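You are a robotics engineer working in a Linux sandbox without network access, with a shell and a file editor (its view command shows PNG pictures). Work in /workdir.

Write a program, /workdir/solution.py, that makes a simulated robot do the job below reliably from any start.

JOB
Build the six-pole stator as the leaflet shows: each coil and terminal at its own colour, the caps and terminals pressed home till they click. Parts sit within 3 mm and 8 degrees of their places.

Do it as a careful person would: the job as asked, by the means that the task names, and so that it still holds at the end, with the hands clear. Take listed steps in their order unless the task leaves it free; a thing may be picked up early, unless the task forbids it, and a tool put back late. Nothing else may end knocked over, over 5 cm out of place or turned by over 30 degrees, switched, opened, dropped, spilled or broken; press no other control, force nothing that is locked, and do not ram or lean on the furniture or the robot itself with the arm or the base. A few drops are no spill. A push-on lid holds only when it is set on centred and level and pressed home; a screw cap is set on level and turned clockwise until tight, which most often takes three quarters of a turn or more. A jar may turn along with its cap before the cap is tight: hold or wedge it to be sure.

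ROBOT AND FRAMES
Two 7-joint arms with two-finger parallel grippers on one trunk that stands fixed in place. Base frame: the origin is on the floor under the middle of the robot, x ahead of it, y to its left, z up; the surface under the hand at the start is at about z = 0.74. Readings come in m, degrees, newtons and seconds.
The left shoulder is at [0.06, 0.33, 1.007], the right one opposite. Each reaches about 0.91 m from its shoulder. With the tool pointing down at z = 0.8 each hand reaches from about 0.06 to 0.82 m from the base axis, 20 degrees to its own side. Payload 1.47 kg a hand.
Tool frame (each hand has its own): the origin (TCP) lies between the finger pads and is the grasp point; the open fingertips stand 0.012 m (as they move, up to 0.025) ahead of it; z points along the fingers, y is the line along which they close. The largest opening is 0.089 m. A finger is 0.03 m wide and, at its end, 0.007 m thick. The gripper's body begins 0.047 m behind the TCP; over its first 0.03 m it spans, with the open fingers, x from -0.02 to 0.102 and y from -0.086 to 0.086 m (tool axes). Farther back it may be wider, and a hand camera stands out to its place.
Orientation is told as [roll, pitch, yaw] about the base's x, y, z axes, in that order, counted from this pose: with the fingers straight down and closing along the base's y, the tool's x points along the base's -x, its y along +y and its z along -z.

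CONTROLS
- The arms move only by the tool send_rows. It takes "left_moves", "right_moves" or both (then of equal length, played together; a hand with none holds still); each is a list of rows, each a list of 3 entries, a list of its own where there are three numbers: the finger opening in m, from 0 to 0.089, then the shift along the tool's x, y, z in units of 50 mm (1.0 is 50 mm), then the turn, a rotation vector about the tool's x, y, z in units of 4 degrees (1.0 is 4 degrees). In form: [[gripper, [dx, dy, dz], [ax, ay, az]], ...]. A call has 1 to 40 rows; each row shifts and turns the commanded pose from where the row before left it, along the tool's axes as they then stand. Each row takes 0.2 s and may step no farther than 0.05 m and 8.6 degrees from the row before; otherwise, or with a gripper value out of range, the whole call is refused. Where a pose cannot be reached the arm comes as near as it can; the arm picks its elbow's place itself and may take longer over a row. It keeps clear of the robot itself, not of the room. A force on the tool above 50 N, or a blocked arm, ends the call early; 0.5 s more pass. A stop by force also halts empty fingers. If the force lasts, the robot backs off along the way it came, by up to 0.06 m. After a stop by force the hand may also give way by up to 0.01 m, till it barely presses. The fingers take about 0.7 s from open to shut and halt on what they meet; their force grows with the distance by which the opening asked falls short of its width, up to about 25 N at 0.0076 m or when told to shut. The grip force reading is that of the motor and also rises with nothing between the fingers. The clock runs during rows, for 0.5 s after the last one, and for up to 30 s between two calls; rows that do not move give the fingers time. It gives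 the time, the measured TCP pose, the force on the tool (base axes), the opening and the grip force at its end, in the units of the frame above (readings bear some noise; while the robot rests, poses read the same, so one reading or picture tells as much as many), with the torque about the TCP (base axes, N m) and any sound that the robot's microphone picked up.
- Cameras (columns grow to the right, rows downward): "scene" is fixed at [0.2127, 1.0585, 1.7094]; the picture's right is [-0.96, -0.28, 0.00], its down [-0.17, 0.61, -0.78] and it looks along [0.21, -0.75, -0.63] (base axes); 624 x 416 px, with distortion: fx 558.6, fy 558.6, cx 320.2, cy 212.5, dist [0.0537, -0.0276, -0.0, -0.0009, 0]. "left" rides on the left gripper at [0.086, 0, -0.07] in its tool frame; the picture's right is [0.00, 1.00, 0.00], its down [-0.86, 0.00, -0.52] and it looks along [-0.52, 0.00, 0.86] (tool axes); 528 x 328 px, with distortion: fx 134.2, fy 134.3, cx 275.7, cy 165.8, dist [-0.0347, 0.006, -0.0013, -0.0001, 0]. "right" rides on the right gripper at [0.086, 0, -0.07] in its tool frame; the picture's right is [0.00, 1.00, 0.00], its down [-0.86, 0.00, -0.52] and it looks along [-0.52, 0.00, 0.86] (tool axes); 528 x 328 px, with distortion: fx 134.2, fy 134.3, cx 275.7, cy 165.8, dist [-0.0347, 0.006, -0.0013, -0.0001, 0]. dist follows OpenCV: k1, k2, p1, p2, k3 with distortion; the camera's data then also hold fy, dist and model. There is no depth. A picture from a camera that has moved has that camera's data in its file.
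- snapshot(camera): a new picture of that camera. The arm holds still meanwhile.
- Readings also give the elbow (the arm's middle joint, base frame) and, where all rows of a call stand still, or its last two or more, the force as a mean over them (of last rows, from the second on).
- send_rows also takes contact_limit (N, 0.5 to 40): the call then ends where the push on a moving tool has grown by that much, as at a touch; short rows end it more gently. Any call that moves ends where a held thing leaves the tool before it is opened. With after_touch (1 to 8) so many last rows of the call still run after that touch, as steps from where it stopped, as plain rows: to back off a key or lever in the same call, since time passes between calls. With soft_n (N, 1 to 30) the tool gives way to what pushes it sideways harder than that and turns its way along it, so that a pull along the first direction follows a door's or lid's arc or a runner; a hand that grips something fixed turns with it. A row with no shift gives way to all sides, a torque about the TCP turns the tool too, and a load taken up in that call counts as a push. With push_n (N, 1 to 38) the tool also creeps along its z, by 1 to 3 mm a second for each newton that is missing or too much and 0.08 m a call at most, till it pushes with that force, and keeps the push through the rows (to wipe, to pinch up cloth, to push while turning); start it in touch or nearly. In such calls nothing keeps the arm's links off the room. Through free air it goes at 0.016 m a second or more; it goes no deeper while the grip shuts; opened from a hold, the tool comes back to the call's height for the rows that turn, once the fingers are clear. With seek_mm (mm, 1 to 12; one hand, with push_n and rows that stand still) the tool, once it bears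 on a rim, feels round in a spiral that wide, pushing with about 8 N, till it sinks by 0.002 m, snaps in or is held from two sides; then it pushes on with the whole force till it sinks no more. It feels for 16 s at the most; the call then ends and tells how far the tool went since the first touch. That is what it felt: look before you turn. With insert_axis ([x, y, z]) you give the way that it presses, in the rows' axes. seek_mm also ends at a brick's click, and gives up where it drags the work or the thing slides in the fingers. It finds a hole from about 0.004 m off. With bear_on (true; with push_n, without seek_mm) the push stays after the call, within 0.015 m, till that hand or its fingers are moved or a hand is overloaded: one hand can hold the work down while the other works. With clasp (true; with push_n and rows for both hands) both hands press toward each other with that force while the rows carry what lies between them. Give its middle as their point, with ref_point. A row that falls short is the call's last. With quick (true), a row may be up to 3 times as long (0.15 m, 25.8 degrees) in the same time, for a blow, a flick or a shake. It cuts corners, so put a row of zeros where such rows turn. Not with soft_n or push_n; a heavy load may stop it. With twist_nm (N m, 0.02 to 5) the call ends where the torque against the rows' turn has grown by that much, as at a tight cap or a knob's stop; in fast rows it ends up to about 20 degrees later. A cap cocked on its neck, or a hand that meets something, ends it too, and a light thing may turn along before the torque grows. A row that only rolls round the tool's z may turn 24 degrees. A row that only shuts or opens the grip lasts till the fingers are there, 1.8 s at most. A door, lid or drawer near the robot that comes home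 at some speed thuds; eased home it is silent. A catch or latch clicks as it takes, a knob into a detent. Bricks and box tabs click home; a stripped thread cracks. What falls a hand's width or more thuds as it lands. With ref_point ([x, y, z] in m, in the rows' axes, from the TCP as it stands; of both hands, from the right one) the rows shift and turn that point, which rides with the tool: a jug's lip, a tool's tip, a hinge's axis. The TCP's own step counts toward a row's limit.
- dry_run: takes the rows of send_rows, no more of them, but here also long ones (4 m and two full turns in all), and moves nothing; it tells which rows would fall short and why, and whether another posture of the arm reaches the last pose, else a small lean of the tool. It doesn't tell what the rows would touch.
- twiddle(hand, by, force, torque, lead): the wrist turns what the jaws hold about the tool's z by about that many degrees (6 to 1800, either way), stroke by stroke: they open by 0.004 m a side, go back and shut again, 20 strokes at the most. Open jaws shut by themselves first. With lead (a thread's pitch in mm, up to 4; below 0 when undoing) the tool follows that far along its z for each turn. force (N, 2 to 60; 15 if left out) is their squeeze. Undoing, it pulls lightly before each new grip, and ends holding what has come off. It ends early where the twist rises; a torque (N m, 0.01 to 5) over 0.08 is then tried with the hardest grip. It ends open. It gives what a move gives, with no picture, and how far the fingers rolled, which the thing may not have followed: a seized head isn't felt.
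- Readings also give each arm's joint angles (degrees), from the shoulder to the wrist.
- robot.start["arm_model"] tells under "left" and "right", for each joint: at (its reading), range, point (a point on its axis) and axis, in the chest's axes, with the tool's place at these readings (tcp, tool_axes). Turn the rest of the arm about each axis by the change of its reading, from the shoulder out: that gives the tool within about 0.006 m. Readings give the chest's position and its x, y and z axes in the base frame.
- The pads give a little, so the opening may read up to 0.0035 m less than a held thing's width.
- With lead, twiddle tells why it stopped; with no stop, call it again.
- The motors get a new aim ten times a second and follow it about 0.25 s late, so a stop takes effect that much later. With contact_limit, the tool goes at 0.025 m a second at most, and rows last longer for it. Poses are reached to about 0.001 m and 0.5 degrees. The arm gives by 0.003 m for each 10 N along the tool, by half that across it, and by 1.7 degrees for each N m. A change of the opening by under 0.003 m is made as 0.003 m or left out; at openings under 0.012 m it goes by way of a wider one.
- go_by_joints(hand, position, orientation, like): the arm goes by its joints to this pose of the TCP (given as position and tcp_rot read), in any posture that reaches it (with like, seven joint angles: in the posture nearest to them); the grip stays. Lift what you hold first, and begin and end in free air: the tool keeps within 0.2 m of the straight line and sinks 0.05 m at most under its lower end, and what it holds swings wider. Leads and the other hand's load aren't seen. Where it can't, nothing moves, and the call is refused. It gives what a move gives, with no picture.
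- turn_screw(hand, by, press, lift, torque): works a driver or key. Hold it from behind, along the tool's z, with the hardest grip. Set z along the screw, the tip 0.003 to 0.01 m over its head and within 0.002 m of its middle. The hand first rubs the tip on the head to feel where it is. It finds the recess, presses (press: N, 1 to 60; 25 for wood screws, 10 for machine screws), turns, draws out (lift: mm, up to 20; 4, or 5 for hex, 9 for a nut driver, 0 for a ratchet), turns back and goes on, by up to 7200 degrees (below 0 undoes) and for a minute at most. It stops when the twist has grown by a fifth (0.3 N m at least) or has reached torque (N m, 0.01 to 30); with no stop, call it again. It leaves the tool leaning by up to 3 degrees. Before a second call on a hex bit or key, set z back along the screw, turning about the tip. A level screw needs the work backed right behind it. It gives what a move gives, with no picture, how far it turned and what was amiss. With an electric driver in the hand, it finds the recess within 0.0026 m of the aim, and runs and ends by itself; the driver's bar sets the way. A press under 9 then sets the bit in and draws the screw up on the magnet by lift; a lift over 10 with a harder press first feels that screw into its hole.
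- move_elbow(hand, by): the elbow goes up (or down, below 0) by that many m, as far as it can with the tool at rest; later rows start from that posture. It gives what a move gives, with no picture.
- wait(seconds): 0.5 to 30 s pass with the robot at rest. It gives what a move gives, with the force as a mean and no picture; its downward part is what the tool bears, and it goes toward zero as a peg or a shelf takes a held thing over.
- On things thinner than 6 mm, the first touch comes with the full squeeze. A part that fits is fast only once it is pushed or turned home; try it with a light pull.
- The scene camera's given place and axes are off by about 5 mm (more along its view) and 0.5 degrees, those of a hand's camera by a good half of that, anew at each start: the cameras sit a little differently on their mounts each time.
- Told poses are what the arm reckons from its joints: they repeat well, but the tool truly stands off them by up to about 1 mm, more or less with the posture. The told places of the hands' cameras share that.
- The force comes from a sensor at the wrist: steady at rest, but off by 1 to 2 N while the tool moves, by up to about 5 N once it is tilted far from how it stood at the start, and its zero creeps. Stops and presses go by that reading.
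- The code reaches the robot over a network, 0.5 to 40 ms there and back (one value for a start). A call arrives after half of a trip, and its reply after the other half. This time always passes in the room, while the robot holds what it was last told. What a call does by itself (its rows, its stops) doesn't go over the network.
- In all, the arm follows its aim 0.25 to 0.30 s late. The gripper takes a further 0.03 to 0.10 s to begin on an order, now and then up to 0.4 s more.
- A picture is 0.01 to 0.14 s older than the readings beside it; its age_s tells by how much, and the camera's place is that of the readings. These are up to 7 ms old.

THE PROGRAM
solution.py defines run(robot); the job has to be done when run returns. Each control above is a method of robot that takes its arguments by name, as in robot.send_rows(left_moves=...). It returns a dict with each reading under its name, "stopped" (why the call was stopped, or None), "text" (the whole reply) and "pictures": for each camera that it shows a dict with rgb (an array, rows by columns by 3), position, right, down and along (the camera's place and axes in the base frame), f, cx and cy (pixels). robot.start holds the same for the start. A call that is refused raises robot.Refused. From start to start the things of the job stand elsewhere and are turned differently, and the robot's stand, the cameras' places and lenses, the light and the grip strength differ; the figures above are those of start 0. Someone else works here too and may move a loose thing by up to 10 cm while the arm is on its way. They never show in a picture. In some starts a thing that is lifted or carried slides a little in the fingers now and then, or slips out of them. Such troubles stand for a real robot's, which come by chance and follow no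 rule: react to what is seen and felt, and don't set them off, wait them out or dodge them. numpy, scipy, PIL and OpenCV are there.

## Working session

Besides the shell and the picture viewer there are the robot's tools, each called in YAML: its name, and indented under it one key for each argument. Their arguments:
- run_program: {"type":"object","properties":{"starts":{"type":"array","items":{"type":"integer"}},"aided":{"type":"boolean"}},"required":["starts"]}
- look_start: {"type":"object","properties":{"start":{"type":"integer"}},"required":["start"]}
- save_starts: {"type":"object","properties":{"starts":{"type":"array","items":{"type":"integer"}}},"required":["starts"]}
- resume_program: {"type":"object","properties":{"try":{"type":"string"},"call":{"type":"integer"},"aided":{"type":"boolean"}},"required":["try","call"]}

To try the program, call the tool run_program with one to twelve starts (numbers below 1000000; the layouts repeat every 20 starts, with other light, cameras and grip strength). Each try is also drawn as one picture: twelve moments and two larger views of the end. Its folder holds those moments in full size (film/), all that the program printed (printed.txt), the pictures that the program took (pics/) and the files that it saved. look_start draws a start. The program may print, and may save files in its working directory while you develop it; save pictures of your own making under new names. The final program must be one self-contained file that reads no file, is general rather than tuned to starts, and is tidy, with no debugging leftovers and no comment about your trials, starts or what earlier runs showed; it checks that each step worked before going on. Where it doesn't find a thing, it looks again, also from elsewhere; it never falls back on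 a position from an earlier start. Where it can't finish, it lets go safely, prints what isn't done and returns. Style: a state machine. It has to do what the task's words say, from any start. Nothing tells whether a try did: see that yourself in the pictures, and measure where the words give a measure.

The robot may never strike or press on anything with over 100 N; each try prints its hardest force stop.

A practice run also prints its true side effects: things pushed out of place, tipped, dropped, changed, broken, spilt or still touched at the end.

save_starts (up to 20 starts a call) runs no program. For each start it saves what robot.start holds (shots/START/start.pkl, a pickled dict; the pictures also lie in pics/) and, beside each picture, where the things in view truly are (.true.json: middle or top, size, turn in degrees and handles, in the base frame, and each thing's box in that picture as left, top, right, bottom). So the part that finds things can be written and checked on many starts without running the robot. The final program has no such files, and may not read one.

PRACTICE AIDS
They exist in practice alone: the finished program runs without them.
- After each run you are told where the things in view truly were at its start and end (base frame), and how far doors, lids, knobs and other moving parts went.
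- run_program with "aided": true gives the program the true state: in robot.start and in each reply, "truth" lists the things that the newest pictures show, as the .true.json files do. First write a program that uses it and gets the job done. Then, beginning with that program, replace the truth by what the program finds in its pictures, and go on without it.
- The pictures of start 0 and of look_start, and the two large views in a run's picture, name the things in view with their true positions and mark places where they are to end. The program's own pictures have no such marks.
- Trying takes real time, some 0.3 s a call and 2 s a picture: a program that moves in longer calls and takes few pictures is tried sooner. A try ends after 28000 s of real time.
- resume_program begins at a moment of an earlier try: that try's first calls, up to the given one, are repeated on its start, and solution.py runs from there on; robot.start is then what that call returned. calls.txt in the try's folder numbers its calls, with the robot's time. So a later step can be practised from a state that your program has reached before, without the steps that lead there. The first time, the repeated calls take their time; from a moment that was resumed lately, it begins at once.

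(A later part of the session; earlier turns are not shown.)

View /tmp/a.png

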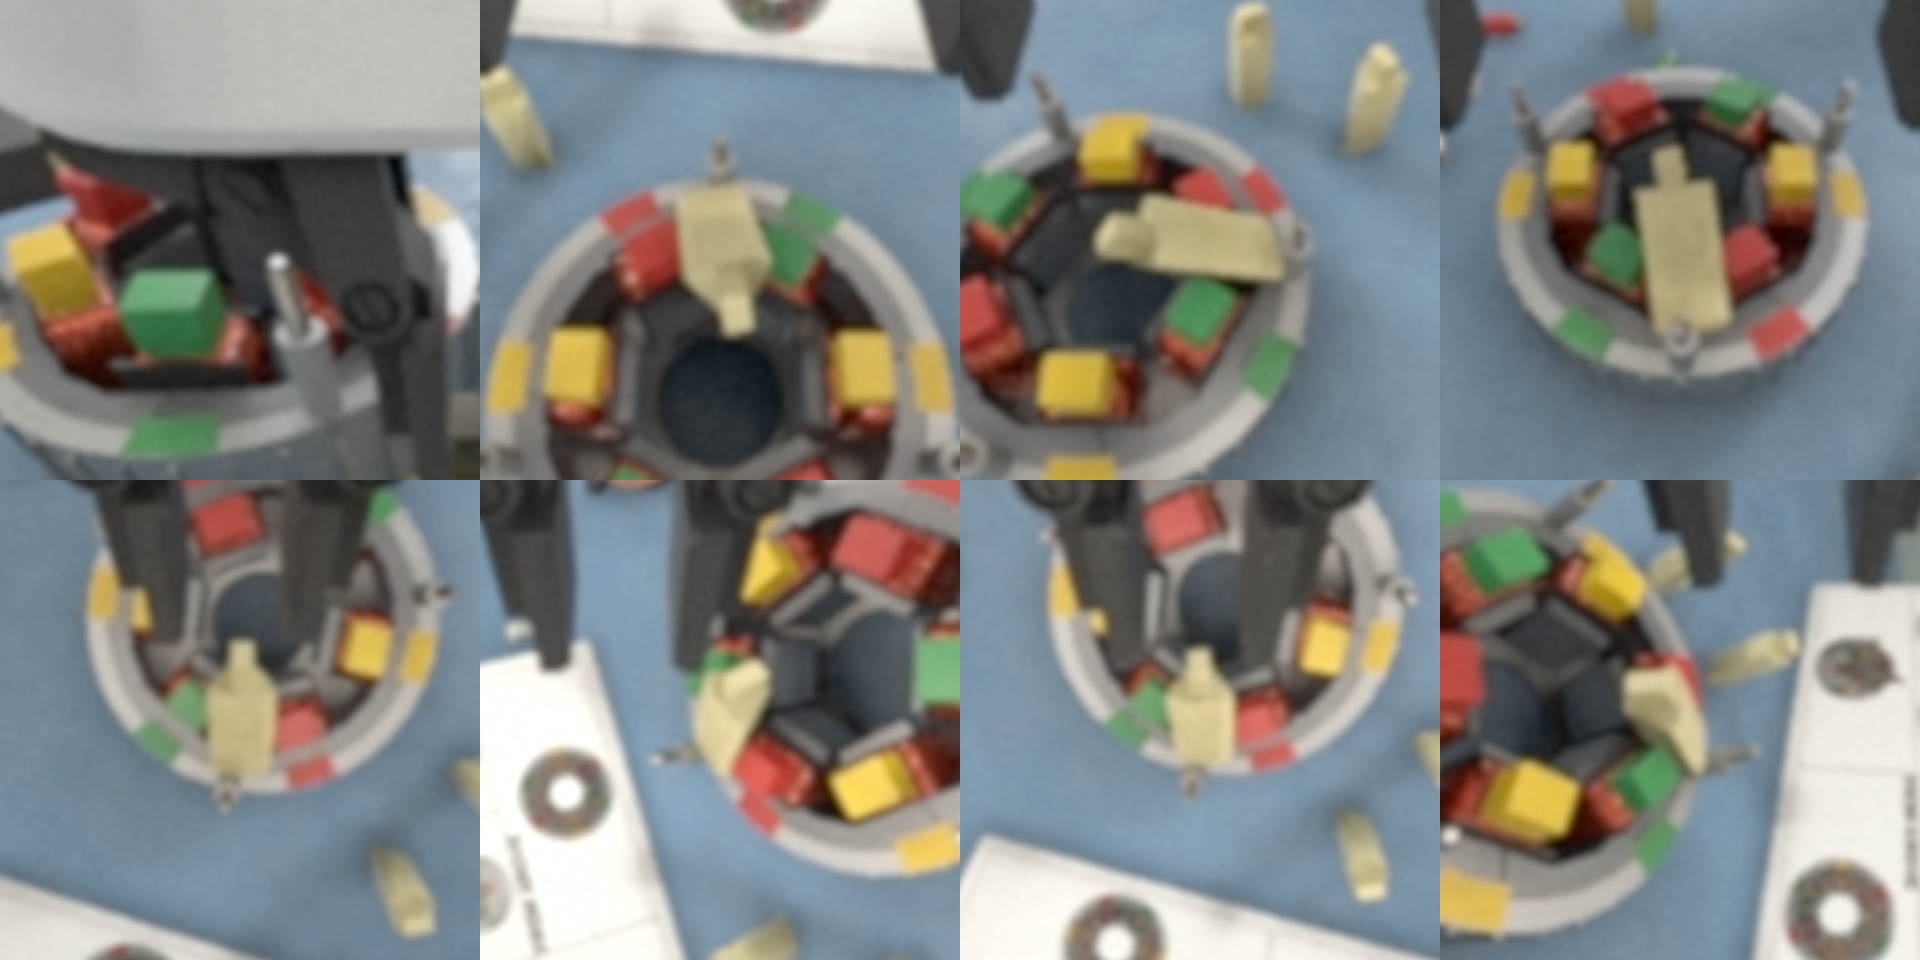

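```bash
cd /workdir; ls; wc -l src/*; cat src/a_head.py src/b_arm.py src/c_shapes.py
```

```text
dev
mk.sh
pics
runs
shots
solution.py
src
start0
   95 src/a_head.py
  160 src/b_arm.py
  218 src/c_shapes.py
  251 src/d_sight.py
  190 src/e_find.py
  290 src/f_plan.py
  452 src/g_build.py
    4 src/z_run.py
 1660 total
"""Builds the six-pole stator: coils, wedges, ring, caps and terminals, in the leaflet's order."""
import contextlib
import functools
import heapq
import itertools
from collections import Counter, namedtuple

import cv2
import numpy as np
from scipy import ndimage, spatial
from scipy.spatial.transform import Rotation

MM = 1e-3
UP = np.array([0.0, 0.0, 1.0])


# ------------------------------------------------------------------ poses (4 x 4 matrices)

def shift(x=0.0, y=0.0, z=0.0):
    pose = np.eye(4)
    pose[:3, 3] = x, y, z
    return pose


def spin(vector):
    """The turn by a rotation vector in radians."""
    pose = np.eye(4)
    pose[:3, :3] = cv2.Rodrigues(np.asarray(vector, float))[0]
    return pose


def turn(axis, degrees):
    return spin(np.eye(3)['xyz'.index(axis)] * np.radians(degrees))


def rotvec(pose):
    return Rotation.from_matrix(pose[:3, :3]).as_rotvec()


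def inverse(pose):
    back = np.eye(4)
    back[:3, :3] = pose[:3, :3].T
    back[:3, 3] = -pose[:3, :3].T @ pose[:3, 3]
    return back


def apply(pose, points):
    return np.asarray(points) @ pose[:3, :3].T + pose[:3, 3]


def raised(pose, by):
    return shift(z=by) @ pose


def at_height(pose, z):
    return raised(pose, z - pose[2, 3])


def heading(vector):
    return np.degrees(np.arctan2(vector[1], vector[0]))


def wrapped(degrees):
    return (degrees + 180) % 360 - 180


def apart(a, b):
    """Distance in m and angle in degrees between two poses."""
    return np.linalg.norm(a[:3, 3] - b[:3, 3]), np.degrees(np.linalg.norm(rotvec(inverse(a) @ b)))


def between(a, b, share):
    pose = a @ spin(rotvec(inverse(a) @ b) * share)
    pose[:3, 3] = a[:3, 3] + (b[:3, 3] - a[:3, 3]) * share
    return pose


def unrolled(pose, like):
    """The pose, turned about its own z to come as near as it can to the other one."""
    local = like[:3, :3].T @ pose[:3, :3]
    return pose @ turn('z', heading((local[0, 0] + local[1, 1], local[0, 1] - local[1, 0])))


DOWN = turn('y', 180)


def tool_pose(position, angles):
    pose = shift(*position)
    pose[:3, :3] = Rotation.from_euler('xyz', angles, degrees=True).as_matrix()
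    return pose @ DOWN


def tool_angles(pose):
    return Rotation.from_matrix((pose @ DOWN)[:3, :3]).as_euler('xyz', degrees=True)


# ------------------------------------------------------------------ the arms

OPEN = 0.089
TABLE = 0.74
FINGER_REACH = ([0.0, 0.012, 0.02, 0.03, 0.04, 0.06, 0.089], [0.0248, 0.0255, 0.0257, 0.0254, 0.0246, 0.0216, 0.0126])


def tip_ahead(opening):
    """How far the fingertips stand ahead of the TCP at this opening."""
    return float(np.interp(opening, *FINGER_REACH))


def wrist_of(tool):
    return tool[:3, 3] - 0.247 * tool[:3, 2]


class Chain:
    """The joints of one arm: tells which poses are in reach, and in which posture."""

    def __init__(self, start, side):
        model = start['arm_model'][side]
        chest = shift(*start['chest position'])
        chest[:3, :3] = np.array(start['chest axes']).T
        self.zero = np.radians(model['at'])
        self.axes = np.array(model['axis']) @ chest[:3, :3].T
        self.axes /= np.linalg.norm(self.axes, axis=1)[:, None]
        self.points = apply(chest, model['point'])
        self.limits = np.radians(model['range']) + np.radians([6, -6])
        self.limits[3] = np.radians([28, model['range'][3][1] - 3])
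        self.tool = tool_pose(start[side + '_position'], start[side + '_tcp_rot'])
        self.shoulder = self.points[0]
        self.outward = np.sign(self.shoulder[1])
        self.sense = np.sign(self.axes[0, 2])

    def forward(self, joints):
        """The tool's pose, and each joint's axis and a point on it."""
        pose, axes, points = np.eye(4), [], []
        for axis, point, angle in zip(self.axes, self.points, joints - self.zero):
            axes.append(pose[:3, :3] @ axis)
            points.append(pose[:3, :3] @ point + pose[:3, 3])
            step = spin(axis * angle)
            step[:3, 3] = point - step[:3, :3] @ point
            pose = pose @ step
        return pose @ self.tool, np.array(axes), np.array(points)

    def solve(self, goal, swivels=(0, 30, -30, 60, -60)):
        """Joint angles with the elbow high that reach the pose well within the limits, or None."""
        wrist = wrist_of(goal) - self.shoulder
        if np.linalg.norm(wrist) > 0.72:
            return None
        for swivel in swivels:
            joints = np.radians([self.sense * heading(wrist) - swivel, 15, swivel, 110, 0, 50, 0])
            joints[6] = rotvec(inverse(self.forward(joints)[0]) @ goal)[2] * self.sense
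            joints = self.follow(joints, goal, np.array([1, 1, 0.05, 1, 1, 1, 1]))
            if joints is None:
                return None
            joints[6] = np.radians(wrapped(np.degrees(joints[6])))
            if self.allows(joints):
                return joints
        return None

    def follow(self, joints, goal, weight=np.ones(7)):
        """The joint angles near the given ones that put the tool at the pose, or None."""
        for _ in range(30):
            pose, axes, points = self.forward(joints)
            error = np.r_[goal[:3, 3] - pose[:3, 3], 0.3 * pose[:3, :3] @ rotvec(inverse(pose) @ goal)]
            if np.linalg.norm(error) < 2e-4:
                return joints
            jacobian = np.c_[np.cross(axes, pose[:3, 3] - points), 0.3 * axes].T * weight
            step = weight * (jacobian.T @ np.linalg.solve(jacobian @ jacobian.T + 2e-4 * np.eye(6), error))
            joints = joints + step / max(1, np.abs(step).max() / 0.5)
        return None

    def allows(self, joints):
        return bool(np.all((joints > self.limits[:, 0]) & (joints < self.limits[:, 1])))


class Arm:
    """One arm with its gripper. `aim` is the commanded pose, `pose` the measured one; `sounds` counts what is heard."""

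    def __init__(self, robot, side, sounds):
        self.robot, self.side, self.sounds = robot, side, sounds
        self.chain = Chain(robot.start, side)
        self.opening = OPEN
        self.note(robot.start)
        self.aim = self.pose

    def note(self, reply):
        def reading(name):
            return reply[f'{self.side}_{name}']
        self.pose = tool_pose(reading('position'), reading('tcp_rot'))
        self.width = reading('width')
        self.joints = np.radians(reading('joint angles'))
        self.stopped = reply['stopped']
        heard = ' '.join(line for line in reply['text'].splitlines() if line.startswith('heard'))
        self.sounds.update(click=heard.count('snap') + heard.count('click'), pop=heard.count('pop'))

    def send(self, rows, **options):
        self.note(self.robot.send_rows(**{self.side + '_moves': rows}, **options))

    def rows_to(self, goal, stride, angle):
        distance, degrees = apart(self.aim, goal)
        count = int(np.ceil(max(distance / stride, degrees / angle) - 1e-6))
        poses = [between(self.aim, goal, i / max(count, 1)) for i in range(count + 1)]
        steps = [inverse(a) @ b for a, b in zip(poses, poses[1:])]
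        self.aim = goal
        return [[self.opening, (s[:3, 3] / 0.05).tolist(), (np.degrees(rotvec(s)) / 4).tolist()] for s in steps]

    def still(self, count):
        return [[self.opening, [0, 0, 0], [0, 0, 0]]] * count

    def move(self, *goals, stride=0.035, angle=7.5, rest=1, **options):
        """Goes through the poses in straight lines. Tells whether nothing stopped the arm."""
        rows = [row for goal in goals for row in self.rows_to(goal, stride, angle)] + self.still(rest)
        for first in range(0, len(rows), 40):
            self.send(rows[first:first + 40], **options)
            if self.stopped:
                self.aim = self.pose
                return False
        return True

    def feel(self, goal, limit, stride=0.002):
        """Goes straight to the pose, but stops at a touch. Tells whether it got there."""
        start = self.aim
        if self.move(goal, stride=stride, rest=0, contact_limit=limit):
            return True
        way = goal[:3, 3] - start[:3, 3]
        self.aim = between(start, goal, np.clip((self.pose[:3, 3] - start[:3, 3]) @ way / (way @ way), 0, 1))
        return False

    def trim(self):
        """In free air: makes up for a commanded pose that has drifted from the one reckoned here."""
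        distance, degrees = apart(self.aim, self.pose)
        if distance > 0.6 * MM or degrees > 0.4:
            goal, self.aim = self.aim, self.pose
            self.move(goal)

    def grip(self, opening):
        self.opening = float(opening)
        self.send(self.still(3))

    def short(self):
        """Whether the arm has fallen short of its aim."""
        distance, degrees = apart(self.aim, self.pose)
        return distance > 6 * MM or degrees > 3

    def wound_up(self):
        """Whether the arm has wound itself into an awkward posture."""
        joints = self.chain.solve(self.aim)
        return joints is not None and np.abs(self.joints - joints).max() > np.radians(45)

    def jump(self, goal):
        """Goes to the pose by the joints, in the elbow-up posture, if there is a way."""
        joints = self.chain.solve(goal)
        like = {} if joints is None else {'like': np.degrees(joints).tolist()}
        with contextlib.suppress(self.robot.Refused):
            self.note(self.robot.go_by_joints(hand=self.side, position=goal[:3, 3].tolist(),
                                              orientation=tool_angles(goal).tolist(), **like))
        self.aim = self.pose


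# ------------------------------------------------------------------ what the things look like

# Tints are (red - green, blue - green), in logarithms relative to the mat. Each colour is a line between
# two tints, how far from that line it may lie, and its range of brightness.
COLOURS = {
    'mat': ((0, 0), (0.02, -0.01), 0.1, -0.8, 0.4),
    'dark': ((0.08, -0.05), (0.35, -0.2), 0.17, -4, -0.45),
    'grey': ((0.16, -0.11), (0.28, -0.22), 0.09, -1.5, 0.7),
    'white': ((0.17, -0.15), (0.27, -0.23), 0.09, -0.15, 2),
    'cream': ((0.25, -0.38), (0.32, -0.58), 0.11, -0.7, 1),
    'wood': ((0.43, -0.43), (0.52, -0.6), 0.11, -0.9, 0.7),
    'brass': ((0.27, -0.42), (0.45, -1.2), 0.22, -1.1, 1),
    'track': ((0.45, -0.33), (0.75, -0.56), 0.14, -1, 0.8),
    'wire': ((0.6, -0.2), (1.15, -0.35), 0.26, -2, 0),
    'red': ((0.85, -0.23), (2.5, -0.3), 0.27, -2.2, 0.4),
    'green': ((-0.15, -0.48), (-1, -0.95), 0.22, -1.7, 0.5),
    'yellow': ((0.4, -0.9), (0.5, -2.5), 0.22, -1.3, 0.9),
}

# A convex solid in mm. `crisp`: its edges show in pictures. `upper`: the top's outline, if it tapers.
Prism = namedtuple('Prism', 'colour outline bottom top crisp upper', defaults=(True, None))


class Shape:
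    """A rigid form made of prisms, with lines (outline, height) drawn on it."""

    def __init__(self, prisms, lines=(), spacing=2.0):
        self.hulls, self.planes, self.colours = [], [], [list(COLOURS).index(p.colour) for p in prisms]
        edges, triangles, owners = [], [], []
        for number, prism in enumerate(prisms):
            low = np.insert(np.array(prism.outline, float), 2, prism.bottom, axis=1) * MM
            high = np.insert(np.array(prism.outline if prism.upper is None else prism.upper, float), 2, prism.top, axis=1) * MM
            next_low, next_high = np.roll(low, -1, 0), np.roll(high, -1, 0)
            side, up = unit(np.cross(next_low - low, high - low)), np.tile(UP, (len(low), 1))
            self.hulls.append(np.r_[low, high])
            self.planes.append(np.r_[np.c_[side, -(side * low).sum(1)], [[*UP, -high[0, 2]], [*-UP, low[0, 2]]]])
            triangles += [*zip(low, next_low, high), *zip(next_low, next_high, high),
                          *((high.mean(0), a, b) for a, b in zip(high, next_high)),
                          *((low.mean(0), b, a) for a, b in zip(low, next_low))]
            owners += [number] * 4 * len(low)
            if prism.crisp:
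                edges += [*zip(low, next_low, side, -up), *zip(high, next_high, side, up),
                          *zip(low, high, side, np.roll(side, 1, 0))]
        for outline, height in lines:
            points = np.insert(np.array(outline, float), 2, height, axis=1) * MM
            edges += [(a, b, UP, UP) for a, b in zip(points, points[1:])]
        self.corners = np.concatenate(self.hulls)
        self.centre = (self.corners.min(0) + self.corners.max(0)) / 2
        self.radius = np.linalg.norm(self.corners - self.centre, axis=1).max()
        if spacing:
            self.sample_faces(np.array(triangles), np.array(self.colours)[owners], spacing * MM)
        if edges:
            self.sample_edges(np.array(edges), max(1.2, spacing / 2) * MM)

    def sample_faces(self, triangles, colours, spacing):
        spans = triangles[:, 1:] - triangles[:, :1]
        normals = np.cross(spans[:, 0], spans[:, 1])
        areas = np.cumsum(np.linalg.norm(normals, axis=1) / 2)
        which = np.searchsorted(areas, np.arange(spacing ** 2 / 2, areas[-1], spacing ** 2))
        shares = np.arange(len(which))[:, None] * [0.75488, 0.56984] % 1
        shares = np.where(shares.sum(1, keepdims=True) > 1, 1 - shares, shares)
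        points, normals = triangles[which, 0] + (spans[which] * shares[..., None]).sum(1), unit(normals[which])
        bare = self.gap(points + 0.1 * MM * normals) > 0
        self.points, self.normals, self.paint, self.patch = points[bare], normals[bare], colours[which][bare], spacing ** 2

    def sample_edges(self, edges, spacing):
        lengths = np.linalg.norm(edges[:, 1] - edges[:, 0], axis=1)
        counts = np.maximum(1, ((lengths - 1.6 * MM) / spacing).astype(int) + 1)
        start, end, first, second = np.repeat(edges, counts, 0).transpose(1, 0, 2)
        along = np.concatenate([np.arange(count) - (count - 1) / 2 for count in counts])[:, None] * spacing
        self.edge_ways, self.edge_faces = unit(end - start), np.stack([first, second], 1)
        self.edge_points = (start + end) / 2 + along * self.edge_ways
        bend = (first * second).sum(1)
        self.edge_sharp = (bend < 0.9) | (bend > 0.99999)

    def gap(self, points):
        """About how far each point is from the form; below zero inside."""
        return np.min([(planes[:, :3] @ points.T + planes[:, 3:]).max(0) for planes in self.planes], axis=0)

    def entry(self, eye, rays):
        """How far each ray from the eye goes till it meets the form, and which colour it meets."""
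        depths, colours = np.full(len(rays), np.inf), np.zeros(len(rays), int)
        for hull, planes, colour in zip(self.hulls, self.planes, self.colours):
            near = within_ball(rays, hull.mean(0) - eye, np.linalg.norm(hull - hull.mean(0), axis=1).max())
            rates = planes[:, :3] @ rays[near].T + 1e-12
            steps = -(planes[:, :3] @ eye + planes[:, 3] + 2e-5)[:, None] / rates
            enter, leave = np.where(rates < 0, steps, 0).max(0), np.where(rates > 0, steps, np.inf).min(0)
            hit = (enter > 0) & (enter < leave) & (enter < depths[near])
            depths[near[hit]], colours[near[hit]] = enter[hit], colour
        return depths, colours

    def edges_seen_from(self, eye):
        sight = self.edge_points - eye
        facing = ((self.edge_faces * sight[:, None]).sum(2) < 0).sum(1)
        shown = np.flatnonzero((facing == 1) | ((facing == 2) & self.edge_sharp))
        return shown[self.entry(eye, unit(sight[shown]))[0] > np.linalg.norm(sight[shown], axis=1) - 0.3 * MM]


def unit(vectors):
    return vectors / np.linalg.norm(vectors, axis=-1, keepdims=True)


def within_ball(rays, way, radius):
    """The numbers of the rays that pass through a ball."""
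    slack = way @ way - radius ** 2
    return np.flatnonzero(rays @ way > np.sqrt(slack)) if slack > 0 else np.arange(len(rays))


def box(x0, x1, y0, y1=None):
    y0, y1 = (-y0, y0) if y1 is None else sorted((y0, y1))
    return [(x0, y0), (x1, y0), (x1, y1), (x0, y1)]


def arc(radius, first, last, count):
    angles = np.radians(np.linspace(first, last, count))
    return radius * np.c_[np.cos(angles), np.sin(angles)]


def disc(radius, centre=(0, 0), count=24):
    return arc(radius, 0, 360, count + 1)[:-1] + centre


def turned(outline, degrees):
    return np.array(outline, float) @ turn('z', degrees)[:2, :2].T


def closed(outline):
    return np.r_[outline, outline[:1]]


def sector(inner, outer, first, last):
    return np.r_[arc(outer, first, last, 3), arc(inner, last, first, 2)]


MARKS = {30: 'red', 90: 'yellow', 150: 'green', 210: 'red', 270: 'yellow', 330: 'green'}
SOCKETS = {210: 'red', 180: 'green', 150: 'yellow'}
STUDS = (0, 112, -112)


def housing_shape():
    prisms, lines = [], [(arc(28, 0, 360, 49), 6)]
    cheek = np.array([(59.1, 4.9), (81.2, 13), (79.4, 21.6), (76.6, 30), (59.1, 23.2)])
    for angle, colour in MARKS.items():
        walls = (cheek, cheek[::-1] * (1, -1), [(67.3, -7.9), (81.2, -13), (82.3, 0), (81.2, 13), (67.3, 7.9)],
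                 turned([(62.8, -9.4), (81.4, -12.3), (82.3, 0), (81.4, 12.3), (62.8, 9.4)], 30))
        prisms += [Prism('grey', turned(wall, angle), 0, 51.15, False) for wall in walls]
        prisms += [Prism('grey', sector(28.5, 68, angle + a, angle + a + 30), 0, 5.95, False) for a in (0, 30)]
        prisms.append(Prism(colour, sector(68.3, 82.3, angle - 9, angle + 9), 51, 51.25, False))
        lines.append((closed(np.r_[arc(67.75, angle - 9, angle + 9, 5), arc(82.4, angle + 9, angle - 9, 5)]), 51.25))
        lines += [(arc(radius, angle + 11, angle + 49, 10), 51.2) for radius in (73.4, 82.3)]
        lines += [(turned([(67.3, 7.9 * s), (59.1, 4.9 * s), (59.1, 15 * s)], angle), 51.2) for s in (1, -1)]
    for angle in STUDS:
        place = turned((76, 0), angle)
        prisms += [Prism('grey', disc(5.5, place), 51.2, 75), Prism('grey', disc(2.5, place), 75, 90.5)]
    return Shape(prisms, lines, 4)


def coil_shape(colour):
    return Shape([Prism(colour, box(-7.9, 7.9, 9.8), 53.4, 68),
                  Prism('dark', box(10, 11.5, 17), 0, 54.4), Prism('dark', box(-11.5, -10, 17), 0, 54.4),
                  Prism('grey', [(-17, -14), (-11.5, -17), (-11.5, 17), (-17, 14)], 11, 45),
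                  Prism('grey', [(11.5, -4.6), (19.9, -7.6), (19.9, 7.6), (11.5, 4.6)], 11, 45),
                  Prism('wire', box(-10, 10, 15.5), 4, 50.4, False), Prism('wire', box(-10, 10, 12), 1, 53.9, False)])


def wedge_shape():
    return Shape([Prism('cream', box(-6.9, 6.9, 3.8), 54, 67.5),
                  Prism('cream', [(-11.2, -3.75), (6.25, -13.8), (9, -9.2), (9, 9.2), (6.25, 13.8), (-11.2, 3.75)], 0, 54)])


def ring_shape():
    prisms = [Prism('dark', sector(44.5, 62, a, a + 20), 0, 9, False) for a in range(-170, 190, 20)]
    prisms += [Prism('track', sector(46.5, 59.8, a, a + 20), 9, 9.4, False) for a in range(-130, 130, 20)]
    prisms += [Prism(colour, disc(8.6, turned((52.9, 0), angle)), 9, 14) for angle, colour in SOCKETS.items()]
    lines = [(arc(radius + side, -130, 130, 60), 9.4) for radius in (47.4, 52.9, 58.4) for side in (-1.4, 1.4)]
    ear = np.r_[[(62, -8.2)], arc(8.2, -90, 90, 9) + (76, 0), [(62, 8.2)]]
    for angle in STUDS:
        prisms.append(Prism('dark', turned(ear, angle), 0, 9, False))
        lines += [(turned(ear, angle), 9), (turned(closed(disc(3.2, (76, 0), 12)), angle), 9)]
    return Shape(prisms, lines, 3)


def cap_shape():
    return Shape([Prism('white', disc(7.5), 0, 13), Prism('white', disc(7.5), 13, 15, upper=disc(5.6)),
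                  Prism('dark', disc(2.7, count=8), -0.05, 1, False)], spacing=1.3)


def terminal_shape(colour):
    return Shape([Prism('brass', disc(2.4, count=16), 0, 12), Prism(colour, disc(7), 12, 32),
                  Prism('brass', disc(3.5, count=16), 32, 37)], spacing=1.3)


HOLES = (-42, 0, 42)


def block_shape():
    tabs = [Prism('grey', box(-11, 11, 60 * s, 82 * s), 0, 4, False) for s in (1, -1)]
    return Shape([Prism('wood', box(-14, 14, 60), 0, 18)] + tabs, [(closed(disc(3, (0, y), 12)), 18) for y in HOLES], 3)


def leaflet_shape():
    return Shape([Prism('white', box(0, 190, 212), 0, 262, False, box(136, 138, 212))], spacing=12)


@functools.lru_cache(maxsize=None)
def hand_shape(opening):
    """The gripper with its camera and wrist, in the tool's frame, for an opening in mm."""
    half, tip = opening / 2, tip_ahead(opening * MM) / MM
    prisms = [Prism('white', box(-30, 30, 62), -120, -47, False), Prism('white', box(30, 104, 30), -115, -47, False),
              Prism('white', disc(55, count=8), -300, -100, False)]
    for s in (1, -1):
        prisms += [Prism('dark', box(-15, 15, s * half, s * (half + 7.2)), tip - 40, tip, False),
                   Prism('dark', box(-8, 8, s * half, s * (half + 14)), tip - 40, tip - 11, False),
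                   Prism('dark', box(-12, 12, s * half, s * (half + 18)), tip - 53, tip - 39, False),
                   Prism('dark', box(-14, 14, s * half, s * (half + 36)), -77, tip - 50, False)]
    return Shape(prisms, spacing=0)
```

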